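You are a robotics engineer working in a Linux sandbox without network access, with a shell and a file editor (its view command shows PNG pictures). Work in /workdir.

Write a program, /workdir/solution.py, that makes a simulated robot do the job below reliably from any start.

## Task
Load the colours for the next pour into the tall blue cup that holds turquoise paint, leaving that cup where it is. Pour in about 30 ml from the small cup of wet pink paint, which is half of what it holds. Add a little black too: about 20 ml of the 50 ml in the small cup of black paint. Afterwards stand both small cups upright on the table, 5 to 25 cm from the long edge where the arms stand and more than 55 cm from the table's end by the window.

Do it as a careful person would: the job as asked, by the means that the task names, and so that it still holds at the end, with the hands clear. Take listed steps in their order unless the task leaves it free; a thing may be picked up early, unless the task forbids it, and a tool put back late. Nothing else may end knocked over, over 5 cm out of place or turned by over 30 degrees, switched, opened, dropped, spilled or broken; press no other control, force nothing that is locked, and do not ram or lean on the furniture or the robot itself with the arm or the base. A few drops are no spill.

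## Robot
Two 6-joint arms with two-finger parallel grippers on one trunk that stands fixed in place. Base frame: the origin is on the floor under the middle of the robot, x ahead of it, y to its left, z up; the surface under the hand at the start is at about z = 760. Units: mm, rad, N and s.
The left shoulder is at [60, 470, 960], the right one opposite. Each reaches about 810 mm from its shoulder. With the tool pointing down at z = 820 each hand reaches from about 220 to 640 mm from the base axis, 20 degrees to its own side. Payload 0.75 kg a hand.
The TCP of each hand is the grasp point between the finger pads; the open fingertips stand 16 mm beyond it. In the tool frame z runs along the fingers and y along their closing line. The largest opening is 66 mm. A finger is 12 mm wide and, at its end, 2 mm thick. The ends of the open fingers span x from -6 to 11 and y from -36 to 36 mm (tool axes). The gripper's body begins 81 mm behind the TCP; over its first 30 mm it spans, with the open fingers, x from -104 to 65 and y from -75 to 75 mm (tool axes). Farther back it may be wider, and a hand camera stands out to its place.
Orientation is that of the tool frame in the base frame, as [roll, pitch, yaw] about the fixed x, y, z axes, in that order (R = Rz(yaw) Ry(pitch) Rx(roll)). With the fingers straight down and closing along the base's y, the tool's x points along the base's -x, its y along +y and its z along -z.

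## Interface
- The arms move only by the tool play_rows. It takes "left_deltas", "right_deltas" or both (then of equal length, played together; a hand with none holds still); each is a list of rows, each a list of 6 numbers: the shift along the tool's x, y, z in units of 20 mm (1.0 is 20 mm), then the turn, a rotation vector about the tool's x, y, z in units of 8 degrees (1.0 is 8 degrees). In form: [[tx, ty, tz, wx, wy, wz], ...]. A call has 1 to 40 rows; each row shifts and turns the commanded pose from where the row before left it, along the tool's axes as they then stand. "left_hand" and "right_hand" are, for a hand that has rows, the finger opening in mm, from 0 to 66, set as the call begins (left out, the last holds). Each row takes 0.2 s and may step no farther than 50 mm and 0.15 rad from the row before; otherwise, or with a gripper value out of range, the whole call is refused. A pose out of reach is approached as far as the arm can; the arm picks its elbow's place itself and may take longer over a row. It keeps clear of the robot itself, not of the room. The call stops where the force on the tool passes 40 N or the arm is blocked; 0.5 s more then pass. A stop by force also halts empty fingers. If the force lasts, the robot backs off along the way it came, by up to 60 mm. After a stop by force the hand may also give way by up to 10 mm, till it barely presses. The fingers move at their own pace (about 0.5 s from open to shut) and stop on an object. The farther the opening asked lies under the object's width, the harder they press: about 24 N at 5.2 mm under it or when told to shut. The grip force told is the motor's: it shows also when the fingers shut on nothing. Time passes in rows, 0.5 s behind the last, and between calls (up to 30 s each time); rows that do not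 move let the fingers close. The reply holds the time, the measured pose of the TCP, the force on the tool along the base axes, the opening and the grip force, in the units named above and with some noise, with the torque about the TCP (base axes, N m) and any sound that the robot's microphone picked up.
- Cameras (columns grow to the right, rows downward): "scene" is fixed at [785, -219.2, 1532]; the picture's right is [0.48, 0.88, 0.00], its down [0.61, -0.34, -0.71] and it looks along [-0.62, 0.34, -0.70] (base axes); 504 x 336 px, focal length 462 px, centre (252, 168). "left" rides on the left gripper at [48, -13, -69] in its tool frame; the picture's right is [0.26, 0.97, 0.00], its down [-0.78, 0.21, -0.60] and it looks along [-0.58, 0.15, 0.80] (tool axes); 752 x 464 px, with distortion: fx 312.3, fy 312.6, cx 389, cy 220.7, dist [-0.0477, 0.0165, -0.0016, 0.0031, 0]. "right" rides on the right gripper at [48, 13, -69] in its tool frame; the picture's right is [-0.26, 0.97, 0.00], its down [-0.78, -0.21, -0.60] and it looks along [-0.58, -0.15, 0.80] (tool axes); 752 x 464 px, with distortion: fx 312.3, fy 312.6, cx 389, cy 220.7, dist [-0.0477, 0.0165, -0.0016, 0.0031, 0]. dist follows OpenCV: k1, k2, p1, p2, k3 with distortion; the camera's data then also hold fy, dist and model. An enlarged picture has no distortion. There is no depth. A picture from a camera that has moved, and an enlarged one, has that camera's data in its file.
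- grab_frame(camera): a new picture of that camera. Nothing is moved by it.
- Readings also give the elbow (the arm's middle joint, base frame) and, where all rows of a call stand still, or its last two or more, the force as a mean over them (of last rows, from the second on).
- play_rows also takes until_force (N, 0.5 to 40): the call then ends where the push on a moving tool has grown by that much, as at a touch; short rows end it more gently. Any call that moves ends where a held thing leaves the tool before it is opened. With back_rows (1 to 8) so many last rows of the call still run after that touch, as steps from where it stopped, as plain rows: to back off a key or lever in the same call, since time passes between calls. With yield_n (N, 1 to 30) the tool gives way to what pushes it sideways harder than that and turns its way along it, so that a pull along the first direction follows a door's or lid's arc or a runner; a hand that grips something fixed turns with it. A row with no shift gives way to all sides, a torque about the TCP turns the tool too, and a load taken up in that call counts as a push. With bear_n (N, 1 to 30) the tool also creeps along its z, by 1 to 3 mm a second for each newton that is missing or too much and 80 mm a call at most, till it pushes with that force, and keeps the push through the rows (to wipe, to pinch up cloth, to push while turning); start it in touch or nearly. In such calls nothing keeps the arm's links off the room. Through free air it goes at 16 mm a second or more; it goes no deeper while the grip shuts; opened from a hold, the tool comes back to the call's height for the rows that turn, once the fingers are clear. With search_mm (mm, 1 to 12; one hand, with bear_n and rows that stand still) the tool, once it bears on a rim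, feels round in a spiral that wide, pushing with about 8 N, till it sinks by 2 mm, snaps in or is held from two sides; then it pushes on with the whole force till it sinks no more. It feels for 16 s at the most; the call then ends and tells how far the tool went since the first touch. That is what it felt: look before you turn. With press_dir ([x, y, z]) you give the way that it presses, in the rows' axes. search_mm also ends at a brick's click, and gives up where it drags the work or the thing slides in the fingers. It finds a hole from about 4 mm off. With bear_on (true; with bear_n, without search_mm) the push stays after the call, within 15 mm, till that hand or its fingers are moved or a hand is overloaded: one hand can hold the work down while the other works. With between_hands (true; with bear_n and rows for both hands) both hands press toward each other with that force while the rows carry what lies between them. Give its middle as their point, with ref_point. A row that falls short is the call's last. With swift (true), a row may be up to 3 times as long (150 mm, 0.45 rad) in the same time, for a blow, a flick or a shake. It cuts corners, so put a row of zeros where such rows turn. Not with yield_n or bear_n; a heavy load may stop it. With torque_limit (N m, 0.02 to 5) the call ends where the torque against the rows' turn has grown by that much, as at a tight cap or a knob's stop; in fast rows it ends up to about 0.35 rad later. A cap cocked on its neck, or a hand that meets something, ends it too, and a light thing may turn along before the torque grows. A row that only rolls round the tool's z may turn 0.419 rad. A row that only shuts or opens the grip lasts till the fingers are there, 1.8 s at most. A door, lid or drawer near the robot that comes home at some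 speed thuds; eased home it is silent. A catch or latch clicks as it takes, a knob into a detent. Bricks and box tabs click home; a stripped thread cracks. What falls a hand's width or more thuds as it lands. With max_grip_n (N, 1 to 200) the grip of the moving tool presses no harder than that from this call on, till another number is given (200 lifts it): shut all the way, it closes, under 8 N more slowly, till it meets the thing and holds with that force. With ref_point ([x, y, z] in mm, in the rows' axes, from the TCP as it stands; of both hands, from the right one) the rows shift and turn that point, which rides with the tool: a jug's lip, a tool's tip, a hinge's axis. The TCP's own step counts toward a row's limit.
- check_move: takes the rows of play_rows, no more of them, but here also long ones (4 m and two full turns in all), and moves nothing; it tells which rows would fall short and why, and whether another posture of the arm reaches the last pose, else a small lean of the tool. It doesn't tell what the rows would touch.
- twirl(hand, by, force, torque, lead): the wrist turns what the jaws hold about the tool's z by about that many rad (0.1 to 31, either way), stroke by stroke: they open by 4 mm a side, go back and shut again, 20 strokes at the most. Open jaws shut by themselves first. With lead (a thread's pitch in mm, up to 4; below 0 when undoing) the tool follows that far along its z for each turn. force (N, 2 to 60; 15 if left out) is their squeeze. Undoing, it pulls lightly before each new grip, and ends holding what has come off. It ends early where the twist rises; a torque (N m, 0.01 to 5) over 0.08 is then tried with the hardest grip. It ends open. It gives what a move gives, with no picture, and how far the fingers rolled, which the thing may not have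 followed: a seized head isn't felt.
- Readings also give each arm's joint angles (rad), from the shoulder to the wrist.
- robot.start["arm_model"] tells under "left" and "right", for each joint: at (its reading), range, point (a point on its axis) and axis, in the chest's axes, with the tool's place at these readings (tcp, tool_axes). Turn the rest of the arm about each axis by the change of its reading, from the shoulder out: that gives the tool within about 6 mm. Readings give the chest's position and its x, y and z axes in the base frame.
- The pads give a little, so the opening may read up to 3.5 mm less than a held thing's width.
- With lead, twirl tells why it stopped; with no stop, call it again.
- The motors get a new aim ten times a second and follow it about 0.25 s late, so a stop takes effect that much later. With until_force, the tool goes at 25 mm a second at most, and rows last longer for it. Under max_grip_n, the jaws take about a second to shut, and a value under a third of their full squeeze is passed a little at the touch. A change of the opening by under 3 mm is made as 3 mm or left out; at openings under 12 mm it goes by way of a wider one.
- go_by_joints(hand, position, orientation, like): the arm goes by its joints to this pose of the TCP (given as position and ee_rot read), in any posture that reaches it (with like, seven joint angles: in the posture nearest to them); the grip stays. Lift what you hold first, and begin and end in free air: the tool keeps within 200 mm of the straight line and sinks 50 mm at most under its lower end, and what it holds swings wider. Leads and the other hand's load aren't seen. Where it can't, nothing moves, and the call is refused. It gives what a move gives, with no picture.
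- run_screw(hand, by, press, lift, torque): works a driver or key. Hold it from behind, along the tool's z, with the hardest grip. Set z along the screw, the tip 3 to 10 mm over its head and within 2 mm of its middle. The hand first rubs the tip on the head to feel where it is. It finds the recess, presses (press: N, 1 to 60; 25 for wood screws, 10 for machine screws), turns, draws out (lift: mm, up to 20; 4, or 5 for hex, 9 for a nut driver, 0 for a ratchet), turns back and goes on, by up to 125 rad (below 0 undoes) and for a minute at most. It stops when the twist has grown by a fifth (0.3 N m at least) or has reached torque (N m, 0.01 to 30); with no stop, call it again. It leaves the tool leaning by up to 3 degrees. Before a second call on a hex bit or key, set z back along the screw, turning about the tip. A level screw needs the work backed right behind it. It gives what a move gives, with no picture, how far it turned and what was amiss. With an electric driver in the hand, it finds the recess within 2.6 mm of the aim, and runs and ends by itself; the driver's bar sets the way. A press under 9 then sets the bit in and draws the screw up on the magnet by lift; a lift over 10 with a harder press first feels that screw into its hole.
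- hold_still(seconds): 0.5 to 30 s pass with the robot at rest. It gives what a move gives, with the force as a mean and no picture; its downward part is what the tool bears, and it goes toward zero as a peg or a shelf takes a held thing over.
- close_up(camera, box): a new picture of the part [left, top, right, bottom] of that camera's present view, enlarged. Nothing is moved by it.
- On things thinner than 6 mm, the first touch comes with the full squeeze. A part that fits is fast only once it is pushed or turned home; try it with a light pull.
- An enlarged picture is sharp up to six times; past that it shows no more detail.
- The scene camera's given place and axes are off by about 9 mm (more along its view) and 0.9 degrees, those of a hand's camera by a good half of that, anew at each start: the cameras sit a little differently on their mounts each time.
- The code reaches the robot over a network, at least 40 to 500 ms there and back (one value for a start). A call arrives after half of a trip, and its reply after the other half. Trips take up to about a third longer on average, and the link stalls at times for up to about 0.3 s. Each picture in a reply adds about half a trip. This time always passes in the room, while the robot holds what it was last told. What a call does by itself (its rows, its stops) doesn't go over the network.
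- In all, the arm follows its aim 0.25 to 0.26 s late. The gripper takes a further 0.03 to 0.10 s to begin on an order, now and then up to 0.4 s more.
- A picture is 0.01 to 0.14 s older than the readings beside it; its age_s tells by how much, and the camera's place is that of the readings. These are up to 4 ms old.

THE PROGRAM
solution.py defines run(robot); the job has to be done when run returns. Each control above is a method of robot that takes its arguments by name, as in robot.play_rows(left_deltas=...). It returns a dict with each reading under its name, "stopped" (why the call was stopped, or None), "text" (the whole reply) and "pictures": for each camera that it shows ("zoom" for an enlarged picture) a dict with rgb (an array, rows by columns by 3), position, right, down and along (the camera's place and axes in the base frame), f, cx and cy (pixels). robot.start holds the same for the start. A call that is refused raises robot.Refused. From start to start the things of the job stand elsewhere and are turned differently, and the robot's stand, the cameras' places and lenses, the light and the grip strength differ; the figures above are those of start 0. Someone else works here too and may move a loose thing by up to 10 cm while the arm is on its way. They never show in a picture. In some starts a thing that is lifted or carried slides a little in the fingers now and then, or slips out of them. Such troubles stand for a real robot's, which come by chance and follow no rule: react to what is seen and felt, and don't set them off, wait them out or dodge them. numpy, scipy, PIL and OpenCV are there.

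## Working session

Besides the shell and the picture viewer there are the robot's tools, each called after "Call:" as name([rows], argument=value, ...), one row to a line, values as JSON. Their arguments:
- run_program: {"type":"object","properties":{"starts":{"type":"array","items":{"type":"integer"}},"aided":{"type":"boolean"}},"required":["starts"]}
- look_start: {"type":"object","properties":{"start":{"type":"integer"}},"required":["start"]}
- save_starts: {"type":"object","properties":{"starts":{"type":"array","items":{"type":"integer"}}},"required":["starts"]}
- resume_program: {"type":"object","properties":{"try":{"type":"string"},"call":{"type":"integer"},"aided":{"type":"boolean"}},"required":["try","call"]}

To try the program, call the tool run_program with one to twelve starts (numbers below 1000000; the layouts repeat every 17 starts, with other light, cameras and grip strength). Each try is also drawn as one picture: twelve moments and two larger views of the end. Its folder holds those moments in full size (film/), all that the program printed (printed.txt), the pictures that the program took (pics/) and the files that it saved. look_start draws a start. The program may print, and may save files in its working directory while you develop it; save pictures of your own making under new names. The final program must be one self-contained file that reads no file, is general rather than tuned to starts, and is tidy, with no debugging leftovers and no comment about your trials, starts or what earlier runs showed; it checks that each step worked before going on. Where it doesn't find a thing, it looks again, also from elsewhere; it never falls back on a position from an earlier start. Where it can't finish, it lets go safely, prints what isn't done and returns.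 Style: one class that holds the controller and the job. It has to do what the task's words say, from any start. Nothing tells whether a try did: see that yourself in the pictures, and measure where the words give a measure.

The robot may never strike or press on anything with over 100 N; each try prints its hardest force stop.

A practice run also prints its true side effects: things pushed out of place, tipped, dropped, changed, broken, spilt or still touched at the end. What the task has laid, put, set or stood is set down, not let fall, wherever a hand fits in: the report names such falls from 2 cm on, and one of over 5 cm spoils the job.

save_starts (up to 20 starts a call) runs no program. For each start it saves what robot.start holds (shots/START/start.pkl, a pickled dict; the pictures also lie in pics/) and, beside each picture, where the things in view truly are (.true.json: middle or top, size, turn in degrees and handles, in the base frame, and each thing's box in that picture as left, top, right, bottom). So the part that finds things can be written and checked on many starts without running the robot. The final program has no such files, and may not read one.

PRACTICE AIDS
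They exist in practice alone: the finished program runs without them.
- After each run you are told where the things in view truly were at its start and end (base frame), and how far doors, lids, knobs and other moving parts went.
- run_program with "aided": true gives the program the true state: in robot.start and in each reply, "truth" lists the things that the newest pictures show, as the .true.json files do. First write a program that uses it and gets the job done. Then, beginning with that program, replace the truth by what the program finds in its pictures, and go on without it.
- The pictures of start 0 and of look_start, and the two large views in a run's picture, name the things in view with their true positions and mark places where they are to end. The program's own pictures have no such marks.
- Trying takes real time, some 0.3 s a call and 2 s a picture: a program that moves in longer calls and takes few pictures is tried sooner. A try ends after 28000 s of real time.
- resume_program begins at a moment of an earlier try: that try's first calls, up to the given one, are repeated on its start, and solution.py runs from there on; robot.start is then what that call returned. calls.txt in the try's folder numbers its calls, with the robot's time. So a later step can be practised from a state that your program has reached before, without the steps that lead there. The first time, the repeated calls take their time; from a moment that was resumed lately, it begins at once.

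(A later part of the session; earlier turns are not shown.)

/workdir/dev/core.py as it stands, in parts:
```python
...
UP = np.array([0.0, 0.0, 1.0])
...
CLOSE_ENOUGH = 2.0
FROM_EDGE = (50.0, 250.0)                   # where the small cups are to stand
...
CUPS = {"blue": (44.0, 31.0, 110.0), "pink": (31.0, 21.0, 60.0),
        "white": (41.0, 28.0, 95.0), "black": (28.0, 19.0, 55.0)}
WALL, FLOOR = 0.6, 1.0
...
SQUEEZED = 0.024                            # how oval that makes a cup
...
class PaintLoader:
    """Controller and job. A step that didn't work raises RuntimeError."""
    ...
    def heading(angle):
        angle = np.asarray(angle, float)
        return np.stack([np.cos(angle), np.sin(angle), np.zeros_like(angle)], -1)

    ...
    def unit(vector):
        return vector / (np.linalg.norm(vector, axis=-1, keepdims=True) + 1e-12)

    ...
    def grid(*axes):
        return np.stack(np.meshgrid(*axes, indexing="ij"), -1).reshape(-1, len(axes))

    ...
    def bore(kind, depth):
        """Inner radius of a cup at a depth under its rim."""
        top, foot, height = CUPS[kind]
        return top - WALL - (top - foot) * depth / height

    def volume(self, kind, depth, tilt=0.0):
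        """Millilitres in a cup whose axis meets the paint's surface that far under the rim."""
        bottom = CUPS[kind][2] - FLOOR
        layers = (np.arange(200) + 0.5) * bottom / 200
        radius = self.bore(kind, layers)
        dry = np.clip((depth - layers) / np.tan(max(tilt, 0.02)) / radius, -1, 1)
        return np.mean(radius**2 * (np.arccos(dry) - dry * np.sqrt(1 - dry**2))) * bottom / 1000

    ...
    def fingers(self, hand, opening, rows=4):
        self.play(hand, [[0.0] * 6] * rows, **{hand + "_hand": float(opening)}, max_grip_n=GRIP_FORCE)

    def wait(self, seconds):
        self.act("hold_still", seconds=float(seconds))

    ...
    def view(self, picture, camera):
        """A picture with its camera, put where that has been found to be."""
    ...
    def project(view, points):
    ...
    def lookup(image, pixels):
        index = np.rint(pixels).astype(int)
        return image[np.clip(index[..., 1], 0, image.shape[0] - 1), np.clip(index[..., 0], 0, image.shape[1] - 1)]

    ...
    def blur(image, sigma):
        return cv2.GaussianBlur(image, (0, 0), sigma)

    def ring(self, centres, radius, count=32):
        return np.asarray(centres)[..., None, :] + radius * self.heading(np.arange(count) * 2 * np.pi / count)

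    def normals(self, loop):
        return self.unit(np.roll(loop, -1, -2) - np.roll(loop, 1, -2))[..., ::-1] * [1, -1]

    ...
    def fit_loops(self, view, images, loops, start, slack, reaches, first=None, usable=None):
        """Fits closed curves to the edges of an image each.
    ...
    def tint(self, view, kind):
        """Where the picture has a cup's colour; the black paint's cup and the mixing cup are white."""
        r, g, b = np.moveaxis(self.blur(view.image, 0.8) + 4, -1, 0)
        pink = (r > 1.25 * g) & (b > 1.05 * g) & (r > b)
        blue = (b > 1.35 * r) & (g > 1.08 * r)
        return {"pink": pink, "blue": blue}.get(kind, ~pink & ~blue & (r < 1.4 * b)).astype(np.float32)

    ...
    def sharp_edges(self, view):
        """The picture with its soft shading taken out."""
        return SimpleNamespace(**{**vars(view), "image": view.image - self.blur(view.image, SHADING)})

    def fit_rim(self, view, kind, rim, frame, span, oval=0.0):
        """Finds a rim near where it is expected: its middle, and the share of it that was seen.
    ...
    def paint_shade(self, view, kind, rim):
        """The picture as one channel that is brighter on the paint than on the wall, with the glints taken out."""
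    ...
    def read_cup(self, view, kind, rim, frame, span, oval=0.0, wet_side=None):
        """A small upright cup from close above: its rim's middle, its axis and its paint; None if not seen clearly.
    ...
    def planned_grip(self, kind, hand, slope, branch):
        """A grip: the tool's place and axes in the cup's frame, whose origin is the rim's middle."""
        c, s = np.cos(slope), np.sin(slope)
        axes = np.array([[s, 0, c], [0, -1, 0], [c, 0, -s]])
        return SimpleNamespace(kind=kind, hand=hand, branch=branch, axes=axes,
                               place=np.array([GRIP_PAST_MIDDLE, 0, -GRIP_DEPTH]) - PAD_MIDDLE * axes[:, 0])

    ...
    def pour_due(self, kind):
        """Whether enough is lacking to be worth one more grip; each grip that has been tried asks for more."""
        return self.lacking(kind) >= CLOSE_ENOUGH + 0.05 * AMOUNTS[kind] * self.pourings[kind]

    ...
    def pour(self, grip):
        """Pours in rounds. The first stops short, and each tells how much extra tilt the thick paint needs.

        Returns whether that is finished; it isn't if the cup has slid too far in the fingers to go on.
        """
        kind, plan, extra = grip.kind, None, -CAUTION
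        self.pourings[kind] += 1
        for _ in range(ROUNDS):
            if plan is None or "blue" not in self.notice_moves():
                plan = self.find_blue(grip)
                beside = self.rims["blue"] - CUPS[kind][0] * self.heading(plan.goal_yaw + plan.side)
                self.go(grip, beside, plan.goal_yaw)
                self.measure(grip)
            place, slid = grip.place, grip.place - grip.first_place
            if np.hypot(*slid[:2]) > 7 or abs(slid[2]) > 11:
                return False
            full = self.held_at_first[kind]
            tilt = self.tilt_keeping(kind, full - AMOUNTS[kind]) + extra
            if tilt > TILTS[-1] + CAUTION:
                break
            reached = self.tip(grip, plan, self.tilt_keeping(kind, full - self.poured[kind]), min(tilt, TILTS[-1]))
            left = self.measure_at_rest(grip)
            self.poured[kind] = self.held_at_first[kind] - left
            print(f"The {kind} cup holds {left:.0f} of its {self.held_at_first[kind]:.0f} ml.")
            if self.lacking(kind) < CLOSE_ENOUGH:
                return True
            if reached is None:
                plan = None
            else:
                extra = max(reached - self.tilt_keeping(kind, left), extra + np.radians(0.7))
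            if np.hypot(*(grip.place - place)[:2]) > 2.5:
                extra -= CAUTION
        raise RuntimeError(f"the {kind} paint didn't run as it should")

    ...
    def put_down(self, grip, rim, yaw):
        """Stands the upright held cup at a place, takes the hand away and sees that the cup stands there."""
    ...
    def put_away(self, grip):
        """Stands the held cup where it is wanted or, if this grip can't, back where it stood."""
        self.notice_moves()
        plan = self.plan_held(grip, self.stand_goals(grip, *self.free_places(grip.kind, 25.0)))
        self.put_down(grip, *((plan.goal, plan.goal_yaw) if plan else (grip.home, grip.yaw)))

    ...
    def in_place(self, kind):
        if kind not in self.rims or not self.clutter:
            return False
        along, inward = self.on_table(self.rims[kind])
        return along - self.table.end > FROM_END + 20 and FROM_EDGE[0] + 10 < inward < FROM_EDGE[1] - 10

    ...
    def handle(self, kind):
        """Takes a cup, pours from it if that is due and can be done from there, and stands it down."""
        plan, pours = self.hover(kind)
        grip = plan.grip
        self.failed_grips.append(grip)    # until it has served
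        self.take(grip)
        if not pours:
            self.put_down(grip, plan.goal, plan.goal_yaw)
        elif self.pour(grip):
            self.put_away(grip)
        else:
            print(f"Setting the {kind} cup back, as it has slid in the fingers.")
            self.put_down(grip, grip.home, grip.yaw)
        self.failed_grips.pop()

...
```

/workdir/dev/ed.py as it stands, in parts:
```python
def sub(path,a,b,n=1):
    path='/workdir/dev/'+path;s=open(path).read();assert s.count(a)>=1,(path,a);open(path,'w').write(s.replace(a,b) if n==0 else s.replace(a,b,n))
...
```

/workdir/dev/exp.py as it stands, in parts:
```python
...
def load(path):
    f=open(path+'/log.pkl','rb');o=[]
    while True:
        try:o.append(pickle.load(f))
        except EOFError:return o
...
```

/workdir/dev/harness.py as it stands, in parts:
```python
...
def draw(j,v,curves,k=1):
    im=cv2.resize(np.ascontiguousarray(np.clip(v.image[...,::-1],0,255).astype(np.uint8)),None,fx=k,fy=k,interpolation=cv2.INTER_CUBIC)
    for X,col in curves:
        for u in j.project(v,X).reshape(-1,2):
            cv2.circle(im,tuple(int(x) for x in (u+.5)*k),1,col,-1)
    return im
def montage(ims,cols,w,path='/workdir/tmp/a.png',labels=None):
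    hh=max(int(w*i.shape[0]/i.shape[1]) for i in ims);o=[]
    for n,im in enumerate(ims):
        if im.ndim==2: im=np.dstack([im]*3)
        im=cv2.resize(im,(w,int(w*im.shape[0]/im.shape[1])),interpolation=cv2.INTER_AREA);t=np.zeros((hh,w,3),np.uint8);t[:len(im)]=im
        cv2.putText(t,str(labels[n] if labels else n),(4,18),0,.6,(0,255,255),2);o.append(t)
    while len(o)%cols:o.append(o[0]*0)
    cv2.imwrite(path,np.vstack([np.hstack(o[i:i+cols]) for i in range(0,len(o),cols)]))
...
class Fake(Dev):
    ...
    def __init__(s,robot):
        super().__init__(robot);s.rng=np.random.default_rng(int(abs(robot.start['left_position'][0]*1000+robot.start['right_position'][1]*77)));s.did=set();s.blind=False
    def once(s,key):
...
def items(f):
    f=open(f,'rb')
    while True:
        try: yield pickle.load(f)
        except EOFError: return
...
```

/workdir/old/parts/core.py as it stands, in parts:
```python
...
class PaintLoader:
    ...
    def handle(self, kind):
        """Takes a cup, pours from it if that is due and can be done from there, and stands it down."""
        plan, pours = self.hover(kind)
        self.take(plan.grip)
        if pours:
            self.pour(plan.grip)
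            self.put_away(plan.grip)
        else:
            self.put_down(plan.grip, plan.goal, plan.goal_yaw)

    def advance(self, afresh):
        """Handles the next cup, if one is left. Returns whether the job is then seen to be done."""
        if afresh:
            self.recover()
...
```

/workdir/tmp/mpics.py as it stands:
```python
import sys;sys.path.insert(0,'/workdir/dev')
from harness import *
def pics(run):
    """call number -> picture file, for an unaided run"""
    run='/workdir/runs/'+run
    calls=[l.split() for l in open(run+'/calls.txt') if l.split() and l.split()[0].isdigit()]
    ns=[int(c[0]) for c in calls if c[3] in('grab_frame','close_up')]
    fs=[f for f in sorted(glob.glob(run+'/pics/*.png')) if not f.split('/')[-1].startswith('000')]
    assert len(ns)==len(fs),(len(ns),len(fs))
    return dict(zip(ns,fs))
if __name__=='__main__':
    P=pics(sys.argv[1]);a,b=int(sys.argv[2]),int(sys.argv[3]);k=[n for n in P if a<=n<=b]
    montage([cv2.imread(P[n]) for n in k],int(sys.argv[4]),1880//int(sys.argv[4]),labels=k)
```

```bash
cd /workdir; cat > tmp/k3.py <<'E'
# corpus of held black/pink cup pictures from all runs
import sys;sys.path.insert(0,'/workdir/dev');sys.path.insert(0,'/workdir/tmp')
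from harness import *
from mpics import pics
from multiprocessing import Pool
import os
j=PaintLoader.__new__(PaintLoader);j.shift=np.zeros(3)
CT={'right':np.array([[-.26,.97,0],[-.78,-.21,-.6],[-.58,-.15,.8]]),'left':np.array([[.26,.97,0],[-.78,.21,-.6],[-.58,.15,.8]])}
AT={'right':np.array([48,13,-69.]),'left':np.array([48,-13,-69.])}
def mk(f):
    d=json.load(open(f.replace('.png','.json')));d['rgb']=cv2.imread(f)[...,::-1].copy();return j.view(d,'scene')
def one(run):
    out=[]
    try: P=pics(run)
    except Exception as e: print(run,'skip',e);return out
    calls={int(c[0]):c[3] for c in (l.split() for l in open('/workdir/runs/'+run+'/calls.txt')) if c and c[0].isdigit()}
    for n,f in P.items():
        hand=f.split('_')[-1][:-4]
        if hand not in CT or not os.path.exists(f.replace('.png','.json')): continue
        d=json.load(open(f.replace('.png','.json')))
        u,_,w=np.linalg.svd(np.array([d['right'],d['down'],d['along']]).T@CT[hand]);tool=u@w
        slope=np.degrees(np.arcsin(-tool[2,2]));tcp=np.array(d['position'])-tool@AT[hand]
        if not 38<slope<66 or abs(tool[2,1])>.12 or not 900<tcp[2]<975: continue
        v=mk(f);y=-tool[:,1].copy();y[2]=0;y/=np.linalg.norm(y);frame=np.array([np.cross(y,UP),y,UP]).T
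        g=j.planned_grip('pink',hand,np.radians(slope),1);rim=tcp-frame@g.place
        kind='pink' if j.lookup(j.tint(v,'pink'),j.project(v,j.ring(rim,20))).mean()>.4 else 'black'
        r,seen=j.fit_rim(v,kind,rim,frame,16,SQUEEZED)
        if seen<.6: continue
        out.append((run,n,f,kind,r,frame,calls[n-1]=='hold_still',seen))
    return out
if __name__=='__main__':
    runs=[r for r in sorted(os.listdir('/workdir/runs')) if r>='012']
    R=sum(Pool(2).map(one,runs,1),[])
    pickle.dump(R,open('/workdir/tmp/k3.pkl','wb'));print(len(R),sum(r[3]=='black' for r in R))
E
OMP_NUM_THREADS=1 OPENBLAS_NUM_THREADS=1 timeout 570 python tmp/k3.py
```

```text
1739 805
```

```bash
cd /workdir; cat > tmp/k4.py <<'E'
import sys;sys.path.insert(0,'/workdir/dev');sys.path.insert(0,'/workdir/tmp')
from k3 import *
class New(PaintLoader):
    def fit_paint(self, view, kind, rim, frame, oval, angles):
        top, _, height = CUPS[kind]
        circle, shore = self.ring(np.zeros(3), 1.0, len(angles)), self.heading(angles) * [1 + oval, 1 - oval, 1]
        def loops(x):
            middle, lean, depth, rim_oval = x[:3], x[3:5], x[5], x[6]
            return [middle + (top - WALL / 2) * circle * [1 + rim_oval, 1 - rim_oval, 1] @ frame.T,
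                    middle + (depth * np.append(lean, -1) + self.bore(kind, depth) * shore) @ frame.T]
        shade = self.paint_shade(view, kind, rim)
        rise = np.stack([cv2.Sobel(shade, -1, 1, 0), cv2.Sobel(shade, -1, 0, 1)], -1) / 8
        step = 1.5 * np.linalg.norm(rim - height / 2 * UP - view.place) / view.focal[0]
        shifts = self.grid(*[np.arange(-6, 6.01, step)] * 2, [0])
        options = []
        for depth in np.arange(0.2 * height, 0.9 * height, 1.5 * step):
            start = np.array([*rim, 0, 0, depth, oval])
            edge = loops(start)[1]
            pixels = self.project(view, edge[::2])
            moves = self.project(view, edge.mean(0) + shifts) - self.project(view, edge.mean(0))
            inward = (self.lookup(rise, pixels + moves[:, None]) * self.normals(pixels)).sum(-1)
            clear=np.tanh(inward / 4)
            score = np.maximum(clear,-self.REV*clear).mean(-1)
            options.append((score.max(), start, edge + shifts[score.argmax()]))
        sure, start, edge = max(options, key=lambda option: option[0])
        values, _ = self.fit_loops(view, [self.blur(self.sharp_edges(view).image, 1.0), shade], loops, start,
                                   np.array([5, 5, 5, 0.1, 0.1, 3, 0.02]), (4, 3, 2.5), [loops(start)[0], edge])
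        return SimpleNamespace(rim=values[:3], axis=frame @ self.unit(np.append(-values[3:5], 1)), sure=sure,
                               paint=self.volume(kind, values[5]), edge=loops(values)[1],hits=_[1])
a=New.__new__(New);a.REV=-1
b=New.__new__(New);b.REV=.5
ANG=np.linspace(0,2*np.pi,128,endpoint=False)
def two(r):
    run,n,f,kind,rim,frame,rest,seen=r;v=mk(f)
    return r,[x.fit_paint(v,kind,rim,frame,SQUEEZED,ANG) for x in (a,b)]
if __name__=='__main__':
    R=pickle.load(open('/workdir/tmp/k3.pkl','rb'))
    O=Pool(2).map(two,R,8);pickle.dump(O,open('/workdir/tmp/k4.pkl','wb'))
    for r,(x,y) in O:
        if abs(x.paint-y.paint)>.5: print(r[0],r[1],r[3],r[6],'old %.1f %.2f %.2f new %.1f %.2f %.2f'%(x.paint,x.sure,x.hits,y.paint,y.sure,y.hits))
E
OMP_NUM_THREADS=1 OPENBLAS_NUM_THREADS=1 timeout 575 python tmp/k4.py
```

```text
015_start36 57 pink True old 35.7 0.77 0.84 new 30.5 0.77 0.82
017_start1 73 pink True old 23.8 0.77 0.79 new 26.3 0.78 0.90
019_start0 122 black False old 68.3 0.23 0.28 new 81.4 0.32 0.30
019_start0 124 black False old 53.6 0.34 0.33 new 55.1 0.36 0.32
019_start0 126 black False old 68.4 0.31 0.38 new 16.2 0.40 0.03
019_start0 128 black False old 65.1 0.28 0.31 new 12.1 0.36 0.03
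023_start68 115 black False old 63.7 0.42 0.40 new 65.5 0.45 0.40
026_start47 49 pink True old 40.1 0.72 0.70 new 43.1 0.72 0.88
026_start47 199 black True old 42.9 0.77 0.73 new 39.3 0.85 0.75
026_start47 201 black True old 42.9 0.77 0.73 new 39.2 0.86 0.75
027_start939239 85 pink True old 37.1 0.73 0.88 new 44.2 0.74 0.82
028_start279171 111 black True old 39.2 0.67 0.71 new 36.8 0.88 0.79
028_start279171 113 black True old 39.3 0.66 0.73 new 36.8 0.88 0.79
028_start279171 121 black True old 33.4 0.63 0.63 new 28.8 0.79 0.71
028_start279171 123 black True old 33.4 0.63 0.66 new 28.8 0.79 0.70
028_start279171 125 black True old 33.2 0.63 0.66 new 28.8 0.78 0.70
028_start279171 127 black True old 33.3 0.64 0.64 new 28.8 0.78 0.69
```

```bash
cd /workdir; cat > tmp/k5.py <<'E'
import sys;sys.path.insert(0,'/workdir/dev');sys.path.insert(0,'/workdir/tmp')
from k3 import *
O=pickle.load(open('/workdir/tmp/k4.pkl','rb'))
def tile(r,x,y):
    v=mk(r[2]);im=draw(j,v,[(x.edge[::2],(0,0,255)),(y.edge[1::2],(0,255,0))],3)
    m=(j.project(v,y.edge).mean(0)*3).astype(int);m=np.maximum(m,300)
    return im[m[1]-300:m[1]+300,m[0]-300:m[0]+300],'%s %d %.1f>%.1f'%(r[0].replace('_start','/'),r[1],x.paint,y.paint)
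if __name__=='__main__':
    S=[(r,x,y) for r,(x,y) in O if abs(x.paint-y.paint)>.5 and r[0] not in('019_start0',) and r[1] not in(113,123,125,127,201)]
    B=sorted([(r,x,y) for r,(x,y) in O if r[3]=='black' and r[0] not in('019_start0',) and abs(x.paint-y.paint)<.5],key=lambda t:t[2].hits)
    seen=set();k=[]
    for t in B:
        if t[0][0] not in seen: seen.add(t[0][0]);k.append(t)
    S+=k[:20-len(S)]
    T=[tile(*t) for t in S];montage([t[0] for t in T],5,390,labels=[t[1] for t in T])
    print([round(t[2].hits,2) for t in S])
E
python tmp/k5.py
```

```text
[np.float64(0.82), np.float64(0.9), np.float64(0.4), np.float64(0.88), np.float64(0.75), np.float64(0.82), np.float64(0.79), np.float64(0.71), np.float64(0.42), np.float64(0.56), np.float64(0.65), np.float64(0.73), np.float64(0.73), np.float64(0.74), np.float64(0.76), np.float64(0.76), np.float64(0.76), np.float64(0.77), np.float64(0.77), np.float64(0.77)]
```

View /workdir/tmp/a.png

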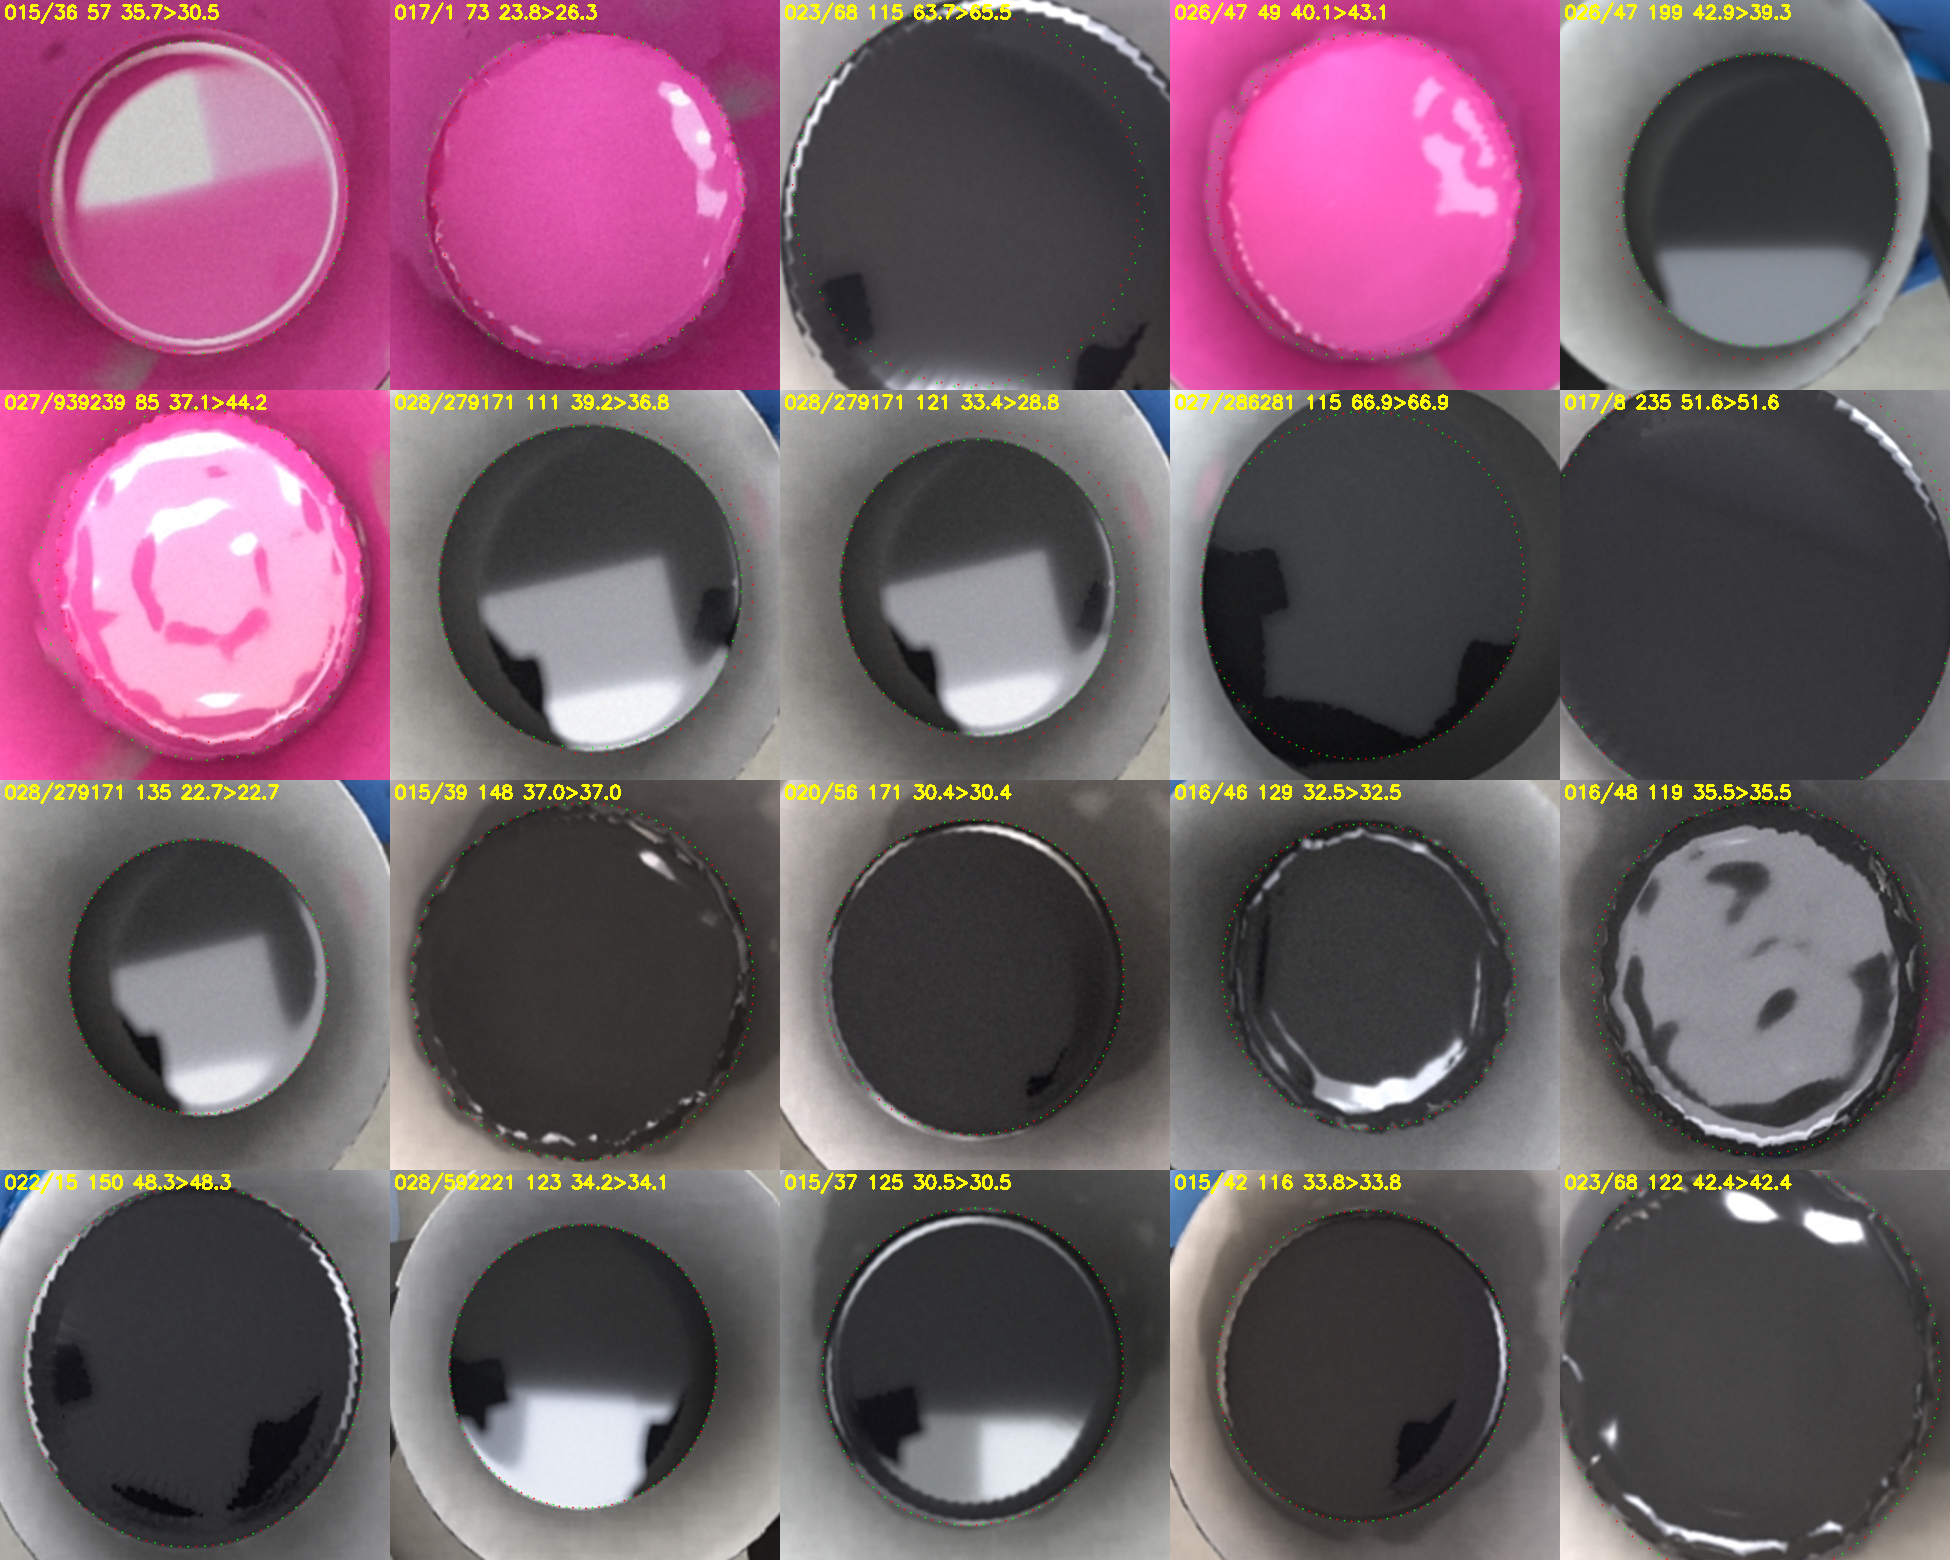

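```bash
cd /workdir; cat dev/ed.py; python - <<'E'
import sys;sys.path.insert(0,'/workdir/dev')
from ed import sub,between
f='core.py'
import inspect
print(inspect.signature(sub))
E
```

```text
def sub(path,a,b,n=1):
    path='/workdir/dev/'+path;s=open(path).read();assert s.count(a)>=1,(path,a);open(path,'w').write(s.replace(a,b) if n==0 else s.replace(a,b,n))
def between(path,a,b,new):
    path='/workdir/dev/'+path;s=open(path).read();i=s.index(a);k=s.index(b,i) if b else len(s);open(path,'w').write(s[:i]+new+s[k:])
(path, a, b, n=1)
```

```bash
cd /workdir; python - <<'E'
import sys;sys.path.insert(0,'/workdir/dev')
from ed import sub,between
f='core.py'
sub(f,'''            inward = (self.lookup(rise, pixels + moves[:, None]) * self.normals(pixels)).sum(-1)
            score = np.tanh(inward / 4).mean(-1)
''','''            inward = np.tanh((self.lookup(rise, pixels + moves[:, None]) * self.normals(pixels)).sum(-1) / 4)
            if kind == "black":    # where it mirrors a light, it is brighter than the wall
                inward = np.maximum(inward, -0.5 * inward)
            score = inward.mean(-1)
''')
sub(f,'''        Returns whether that is finished; it isn't if the cup has slid too far in the fingers to go on.
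''','''        It ends early if the cup has slid too far in the fingers to go on.
''')
sub(f,'''abs(slid[2]) > 11:
                return False
''','''abs(slid[2]) > 11:
                print(f"The {kind} cup has slid in the fingers.")
                return
''')
sub(f,'''< CLOSE_ENOUGH:
                return True
''','''< CLOSE_ENOUGH:
                return
''')
sub(f,'''        if not pours:
            self.put_down(grip, plan.goal, plan.goal_yaw)
        elif self.pour(grip):
            self.put_away(grip)
        else:
            print(f"Setting the {kind} cup back, as it has slid in the fingers.")
            self.put_down(grip, grip.home, grip.yaw)
''','''        if pours:
            self.pour(grip)
        if not pours:
            self.put_down(grip, plan.goal, plan.goal_yaw)
        elif self.pour_due(kind):    # for a new grip
            self.put_down(grip, grip.home, grip.yaw)
        else:
            self.put_away(grip)
''')
sub(f,'''        if pours:
            self.pour(grip)
        if not pours:
            self.put_down(grip, plan.goal, plan.goal_yaw)
        elif self.pour_due(kind):    # for a new grip
            self.put_down(grip, grip.home, grip.yaw)
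        else:
            self.put_away(grip)
''','''        if pours:
            self.pour(grip)
            if self.pour_due(kind):    # the rest takes a new grip
                self.put_down(grip, grip.home, grip.yaw)
            else:
                self.put_away(grip)
        else:
            self.put_down(grip, plan.goal, plan.goal_yaw)
''')
sub(f,"FROM_EDGE[0] + 10 < inward < FROM_EDGE[1] - 10","FROM_EDGE[0] + 15 < inward < FROM_EDGE[1] - 15")
E
cat > tmp/k6.py <<'E'
import sys;sys.path.insert(0,'/workdir/dev');sys.path.insert(0,'/workdir/old')
from harness import *
import core_027
from multiprocessing import Pool
a=core_027.PaintLoader.__new__(core_027.PaintLoader);b=PaintLoader.__new__(PaintLoader)
def one(f):
    out=[]
    for it in items(f):
        if len(it)!=8: continue
        n,v,kind,rim,frame,span,standing,t=it
        if kind!='black' or not standing: continue
        v.image=v.image.astype(np.float32)
        x,y=(k.read_cup(v,kind,rim,frame,span) for k in (a,b))
        out.append((f.split('/')[-2],n,x and (x.paint,x.sure,x.axis),y and (y.paint,y.sure,y.axis)))
    return out
if __name__=='__main__':
    R=sum(Pool(2).map(one,sorted(glob.glob('/workdir/runs/01[5-9]*/cups.pkl')+glob.glob('/workdir/runs/02*/cups.pkl')),1),[])
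    print(len(R))
    for run,n,x,y in R:
        if not x or not y or abs(x[0]-y[0])>.5 or np.linalg.norm(x[2]-y[2])>.005: print(run,n,x,y)
E
OMP_NUM_THREADS=1 OPENBLAS_NUM_THREADS=1 timeout 570 python tmp/k6.py; awk 'length>120' dev/core.py
```

```text
multiprocessing.pool.RemoteTraceback: 
"""
Traceback (most recent call last):
  File "/workdir/tmp/k6.py", line 8, in one
    for it in items(f):
              ^^^^^
NameError: name 'items' is not defined. Did you mean: 'iter'?
"""

The above exception was the direct cause of the following exception:

Traceback (most recent call last):
  File "/workdir/tmp/k6.py", line 17, in <module>
    R=sum(Pool(2).map(one,sorted(glob.glob('/workdir/runs/01[5-9]*/cups.pkl')+glob.glob('/workdir/runs/02*/cups.pkl')),1),[])
          ~~~~~~~~~~~^^^^^^^^^^^^^^^^^^^^^^^^^^^^^^^^^^^^^^^^^^^^^^^^^^^^^^^^^^^^^^^^^^^^^^^^^^^^^^^^^^^^^^^^^^^^^^^^^^^^
NameError: name 'items' is not defined
```

```bash
cd /workdir; sed -i "1s#.*#import sys;sys.path.insert(0,'/workdir/dev');sys.path.append('/workdir/old')#" tmp/k6.py; OMP_NUM_THREADS=1 OPENBLAS_NUM_THREADS=1 timeout 570 python tmp/k6.py; awk 'length>120' dev/core.py; diff old/core_027.py dev/core.py
```

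```text
379
016_start49 209 (np.float64(29.14521578166629), np.float64(0.8022976744774953), array([-0. , -0.1,  1. ])) (np.float64(23.794263728985076), np.float64(0.8037567595964518), array([-0., -0.,  1.]))
017_start8 204 (np.float64(45.91521191887209), np.float64(0.882480051315546), array([ 0., -0.,  1.])) (np.float64(44.11391463791557), np.float64(0.8931794670244452), array([-0.,  0.,  1.]))
019_start15 140 (np.float64(43.893111754549956), np.float64(0.7987725294587129), array([-0.,  0.,  1.])) (np.float64(46.22054423991331), np.float64(0.8295682015056749), array([ 0., -0.,  1.]))
021_start52 304 (np.float64(29.461965517242927), np.float64(0.7794316784033446), array([ 0. , -0.1,  1. ])) (np.float64(24.16467603037962), np.float64(0.8205963198835204), array([ 0., -0.,  1.]))
551,552c551,554
<             inward = (self.lookup(rise, pixels + moves[:, None]) * self.normals(pixels)).sum(-1)
<             score = np.tanh(inward / 4).mean(-1)
---
>             inward = np.tanh((self.lookup(rise, pixels + moves[:, None]) * self.normals(pixels)).sum(-1) / 4)
>             if kind == "black":    # where it mirrors a light, it is brighter than the wall
>                 inward = np.maximum(inward, -0.5 * inward)
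>             score = inward.mean(-1)
1223c1225
<         Returns whether that is finished; it isn't if the cup has slid too far in the fingers to go on.
---
>         It ends early if the cup has slid too far in the fingers to go on.
1235c1237,1238
<                 return False
---
>                 print(f"The {kind} cup has slid in the fingers.")
>                 return
1245c1248
<                 return True
---
>                 return
1314c1317
<         return along - self.table.end > FROM_END + 20 and FROM_EDGE[0] + 10 < inward < FROM_EDGE[1] - 10
---
>         return along - self.table.end > FROM_END + 20 and FROM_EDGE[0] + 15 < inward < FROM_EDGE[1] - 15
1326,1329c1329,1334
<         if not pours:
<             self.put_down(grip, plan.goal, plan.goal_yaw)
<         elif self.pour(grip):
<             self.put_away(grip)
---
>         if pours:
>             self.pour(grip)
>             if self.pour_due(kind):    # the rest takes a new grip
>                 self.put_down(grip, grip.home, grip.yaw)
>             else:
>                 self.put_away(grip)
1331,1332c1336
<             print(f"Setting the {kind} cup back, as it has slid in the fingers.")
<             self.put_down(grip, grip.home, grip.yaw)
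---
>             self.put_down(grip, plan.goal, plan.goal_yaw)
```

```bash
cd /workdir; cat > tmp/k7.py <<'E'
import sys;sys.path.insert(0,'/workdir/tmp')
from k6 import *
ims=[];lab=[]
for run,k in (('016_start49',209),('017_start8',204),('019_start15',140),('021_start52',304)):
    for it in items(f'/workdir/runs/{run}/cups.pkl'):
        n,v,kind,rim,frame,span,standing,t=it
        if n!=k: continue
        v.image=v.image.astype(np.float32);x,y=(q.read_cup(v,kind,rim,frame,span) for q in (a,b))
        ims.append(draw(b,v,[(x.edge[::2],(0,0,255)),(y.edge[1::2],(0,255,0))],1));lab.append('%s %.1f>%.1f'%(run,x.paint,y.paint))
        print(run,v.image.shape,np.degrees(np.arccos(x.axis[2])),np.degrees(np.arccos(y.axis[2])))
montage(ims,4,480,labels=lab)
E
python tmp/k7.py
```

```text
016_start49 (459, 752, 3) 4.961931854359319 1.9325550564490472
016_start49 (459, 752, 3) 5.326310111009847 5.326310111009847
017_start8 (459, 752, 3) 1.4897668081268336 1.4897668081268336
017_start8 (459, 752, 3) 0.6809683334147679 1.6905239498202003
019_start15 (459, 752, 3) 1.7531498527470302 1.830665609903251
019_start15 (459, 752, 3) 2.592256891176168 2.592256891176168
021_start52 (459, 752, 3) 4.478392973458138 0.8917178919853989
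021_start52 (459, 752, 3) 1.4005421724540252 1.4098888267510594
```

View /workdir/tmp/a.png

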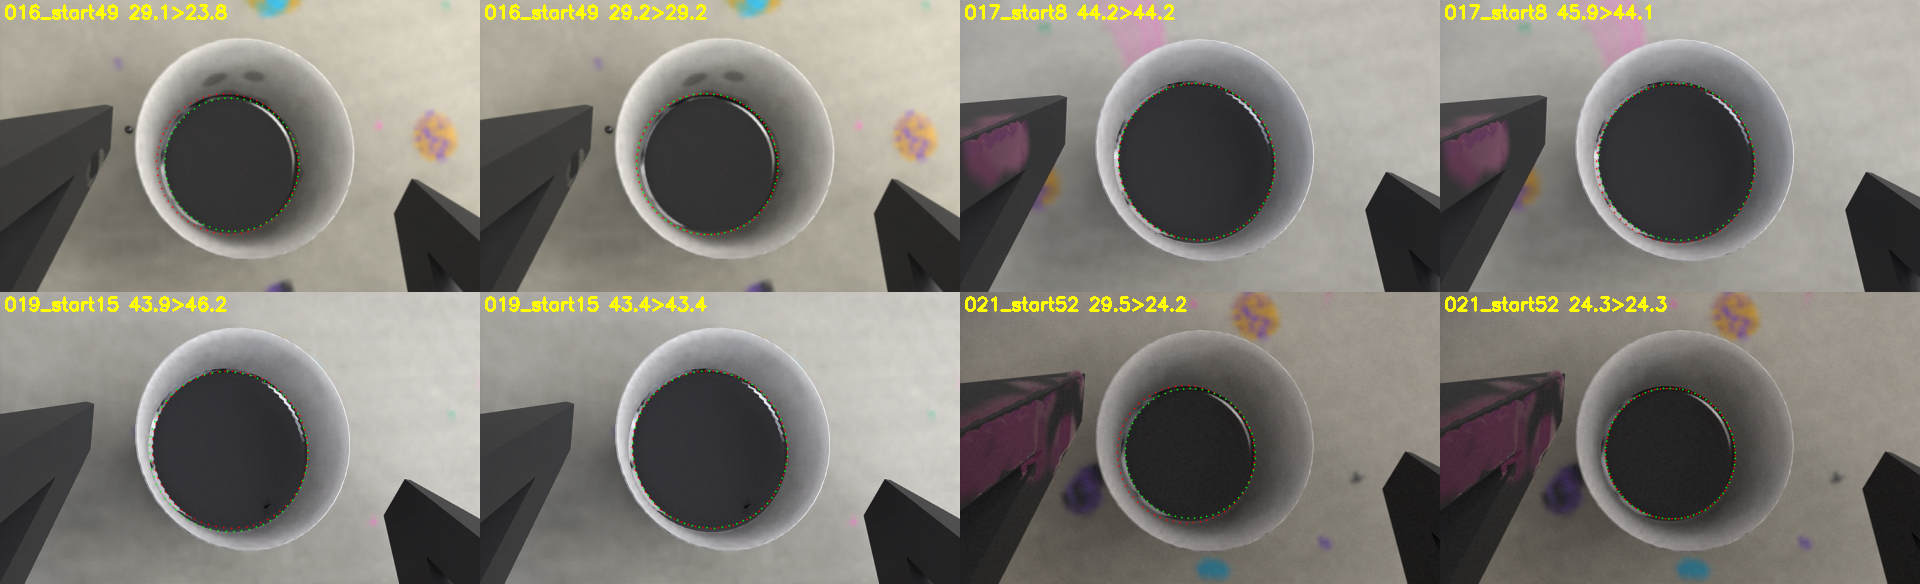

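```bash
cd /workdir; cp dev/core.py solution.py; cp dev/core.py old/core_029.py; python -c "import ast;ast.parse(open('solution.py').read())"; python -m pyflakes solution.py 2>&1 | head; python -c "
import random;random.seed(2912)
L=list(range(17));random.shuffle(L)
print([17*random.randrange(1000,58000)+l for l in L])"
```

```text
python3.13: No module named pyflakes
[289883, 472220, 968544, 664154, 307595, 360453, 633311, 261065, 794830, 182077, 55641, 178560, 276819, 129136, 87947, 833464, 624105]
```

Call:
run_program(starts=[279171,937952])

```text
start 279171: the program ran to its end; ended at 316 s after 134 calls; force stops 0; side effects: none; picture: runs/029_start279171/film.png
truly, at the start (base frame, mm): used cup with dried pink paint middle [361.0, 80.0, 790.0], turned -134.0 degrees; blue rinsing cup middle [517.0, -45.0, 815.0], turned 155.0 degrees; small paint cup middle [461.0, -201.0, 788.0], turned 112.0 degrees
truly, at the end (base frame, mm): used cup with dried pink paint middle [426.0, 40.0, 790.0], turned -144.0 degrees; blue rinsing cup middle [517.0, -45.0, 815.0], turned 156.0 degrees; small paint cup middle [421.0, -135.0, 788.0], turned 117.0 degrees; microfibre cloth middle [451.0, -581.0, 762.0], its own corners [[295.0, -412.0, 740.0], [296.0, -735.0, 737.0], [606.0, -743.0, 763.0], [608.0, -420.0, 765.0]], 100% lying open
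The pink cup holds 47 of its 59 ml.
The pink cup holds 30 of its 59 ml.
The black cup holds 36 of its 48 ml.
The black cup holds 30 of its 48 ml.
Poured 28 ml of pink paint.
Poured 19 ml of black paint.

start 937952: the program ran to its end; ended at 320 s after 142 calls; force stops 0; side effects: none; picture: runs/029_start937952/film.png
truly, at the start (base frame, mm): used cup with dried pink paint middle [453.0, 290.0, 790.0], turned 85.0 degrees; blue rinsing cup middle [340.0, 165.0, 815.0], turned 66.0 degrees; table front edge top [355.0, 550.0, 760.0], turned -90.0 degrees; small paint cup middle [307.0, -33.0, 788.0], turned -123.0 degrees; microfibre cloth middle [351.0, -381.0, 762.0], its own corners [[195.0, -212.0, 740.0], [196.0, -535.0, 737.0], [506.0, -543.0, 763.0], [508.0, -220.0, 765.0]], 100% lying open; kitchen scale tare button middle [564.0, -495.0, 779.0], slid to -0.0 (shut 0.0, open 2.0); black paint bottle nozzle cap middle [581.0, 250.0, 978.0], turned -105.0 degrees; kitchen scale middle [650.0, -440.0, 769.0], turned -90.0 degrees; sponge middle [564.0, -268.0, 776.0]; black paint bottle middle [581.0, 250.0, 864.0], turned -105.0 degrees
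truly, at the end (base frame, mm): used cup with dried pink paint middle [428.0, 306.0, 790.0], turned 80.0 degrees; blue rinsing cup middle [340.0, 165.0, 815.0], turned 66.0 degrees; table front edge top [355.0, 550.0, 760.0], turned -90.0 degrees; small paint cup middle [329.0, 403.0, 788.0], turned -83.0 degrees; microfibre cloth middle [351.0, -381.0, 762.0], its own corners [[195.0, -212.0, 740.0], [196.0, -535.0, 737.0], [506.0, -543.0, 763.0], [508.0, -220.0, 765.0]], 100% lying open; black paint bottle nozzle cap middle [581.0, 250.0, 978.0], turned -105.0 degrees; kitchen scale tare button middle [564.0, -495.0, 779.0], slid to -0.0 (shut 0.0, open 2.0); black paint bottle middle [581.0, 250.0, 864.0], turned -105.0 degrees
truly, parts that move: kitchen scale tare button slides from 0 (shut) to 2 (open) mm: -0 at the start, -0 to -0 on the way, -0 at the end
The pink cup holds 41 of its 60 ml.
The pink cup holds 32 of its 60 ml.
The pink cup holds 30 of its 60 ml.
The black cup holds 39 of its 48 ml.
The black cup holds 29 of its 48 ml.
Poured 30 ml of pink paint.
Poured 19 ml of black paint.
```

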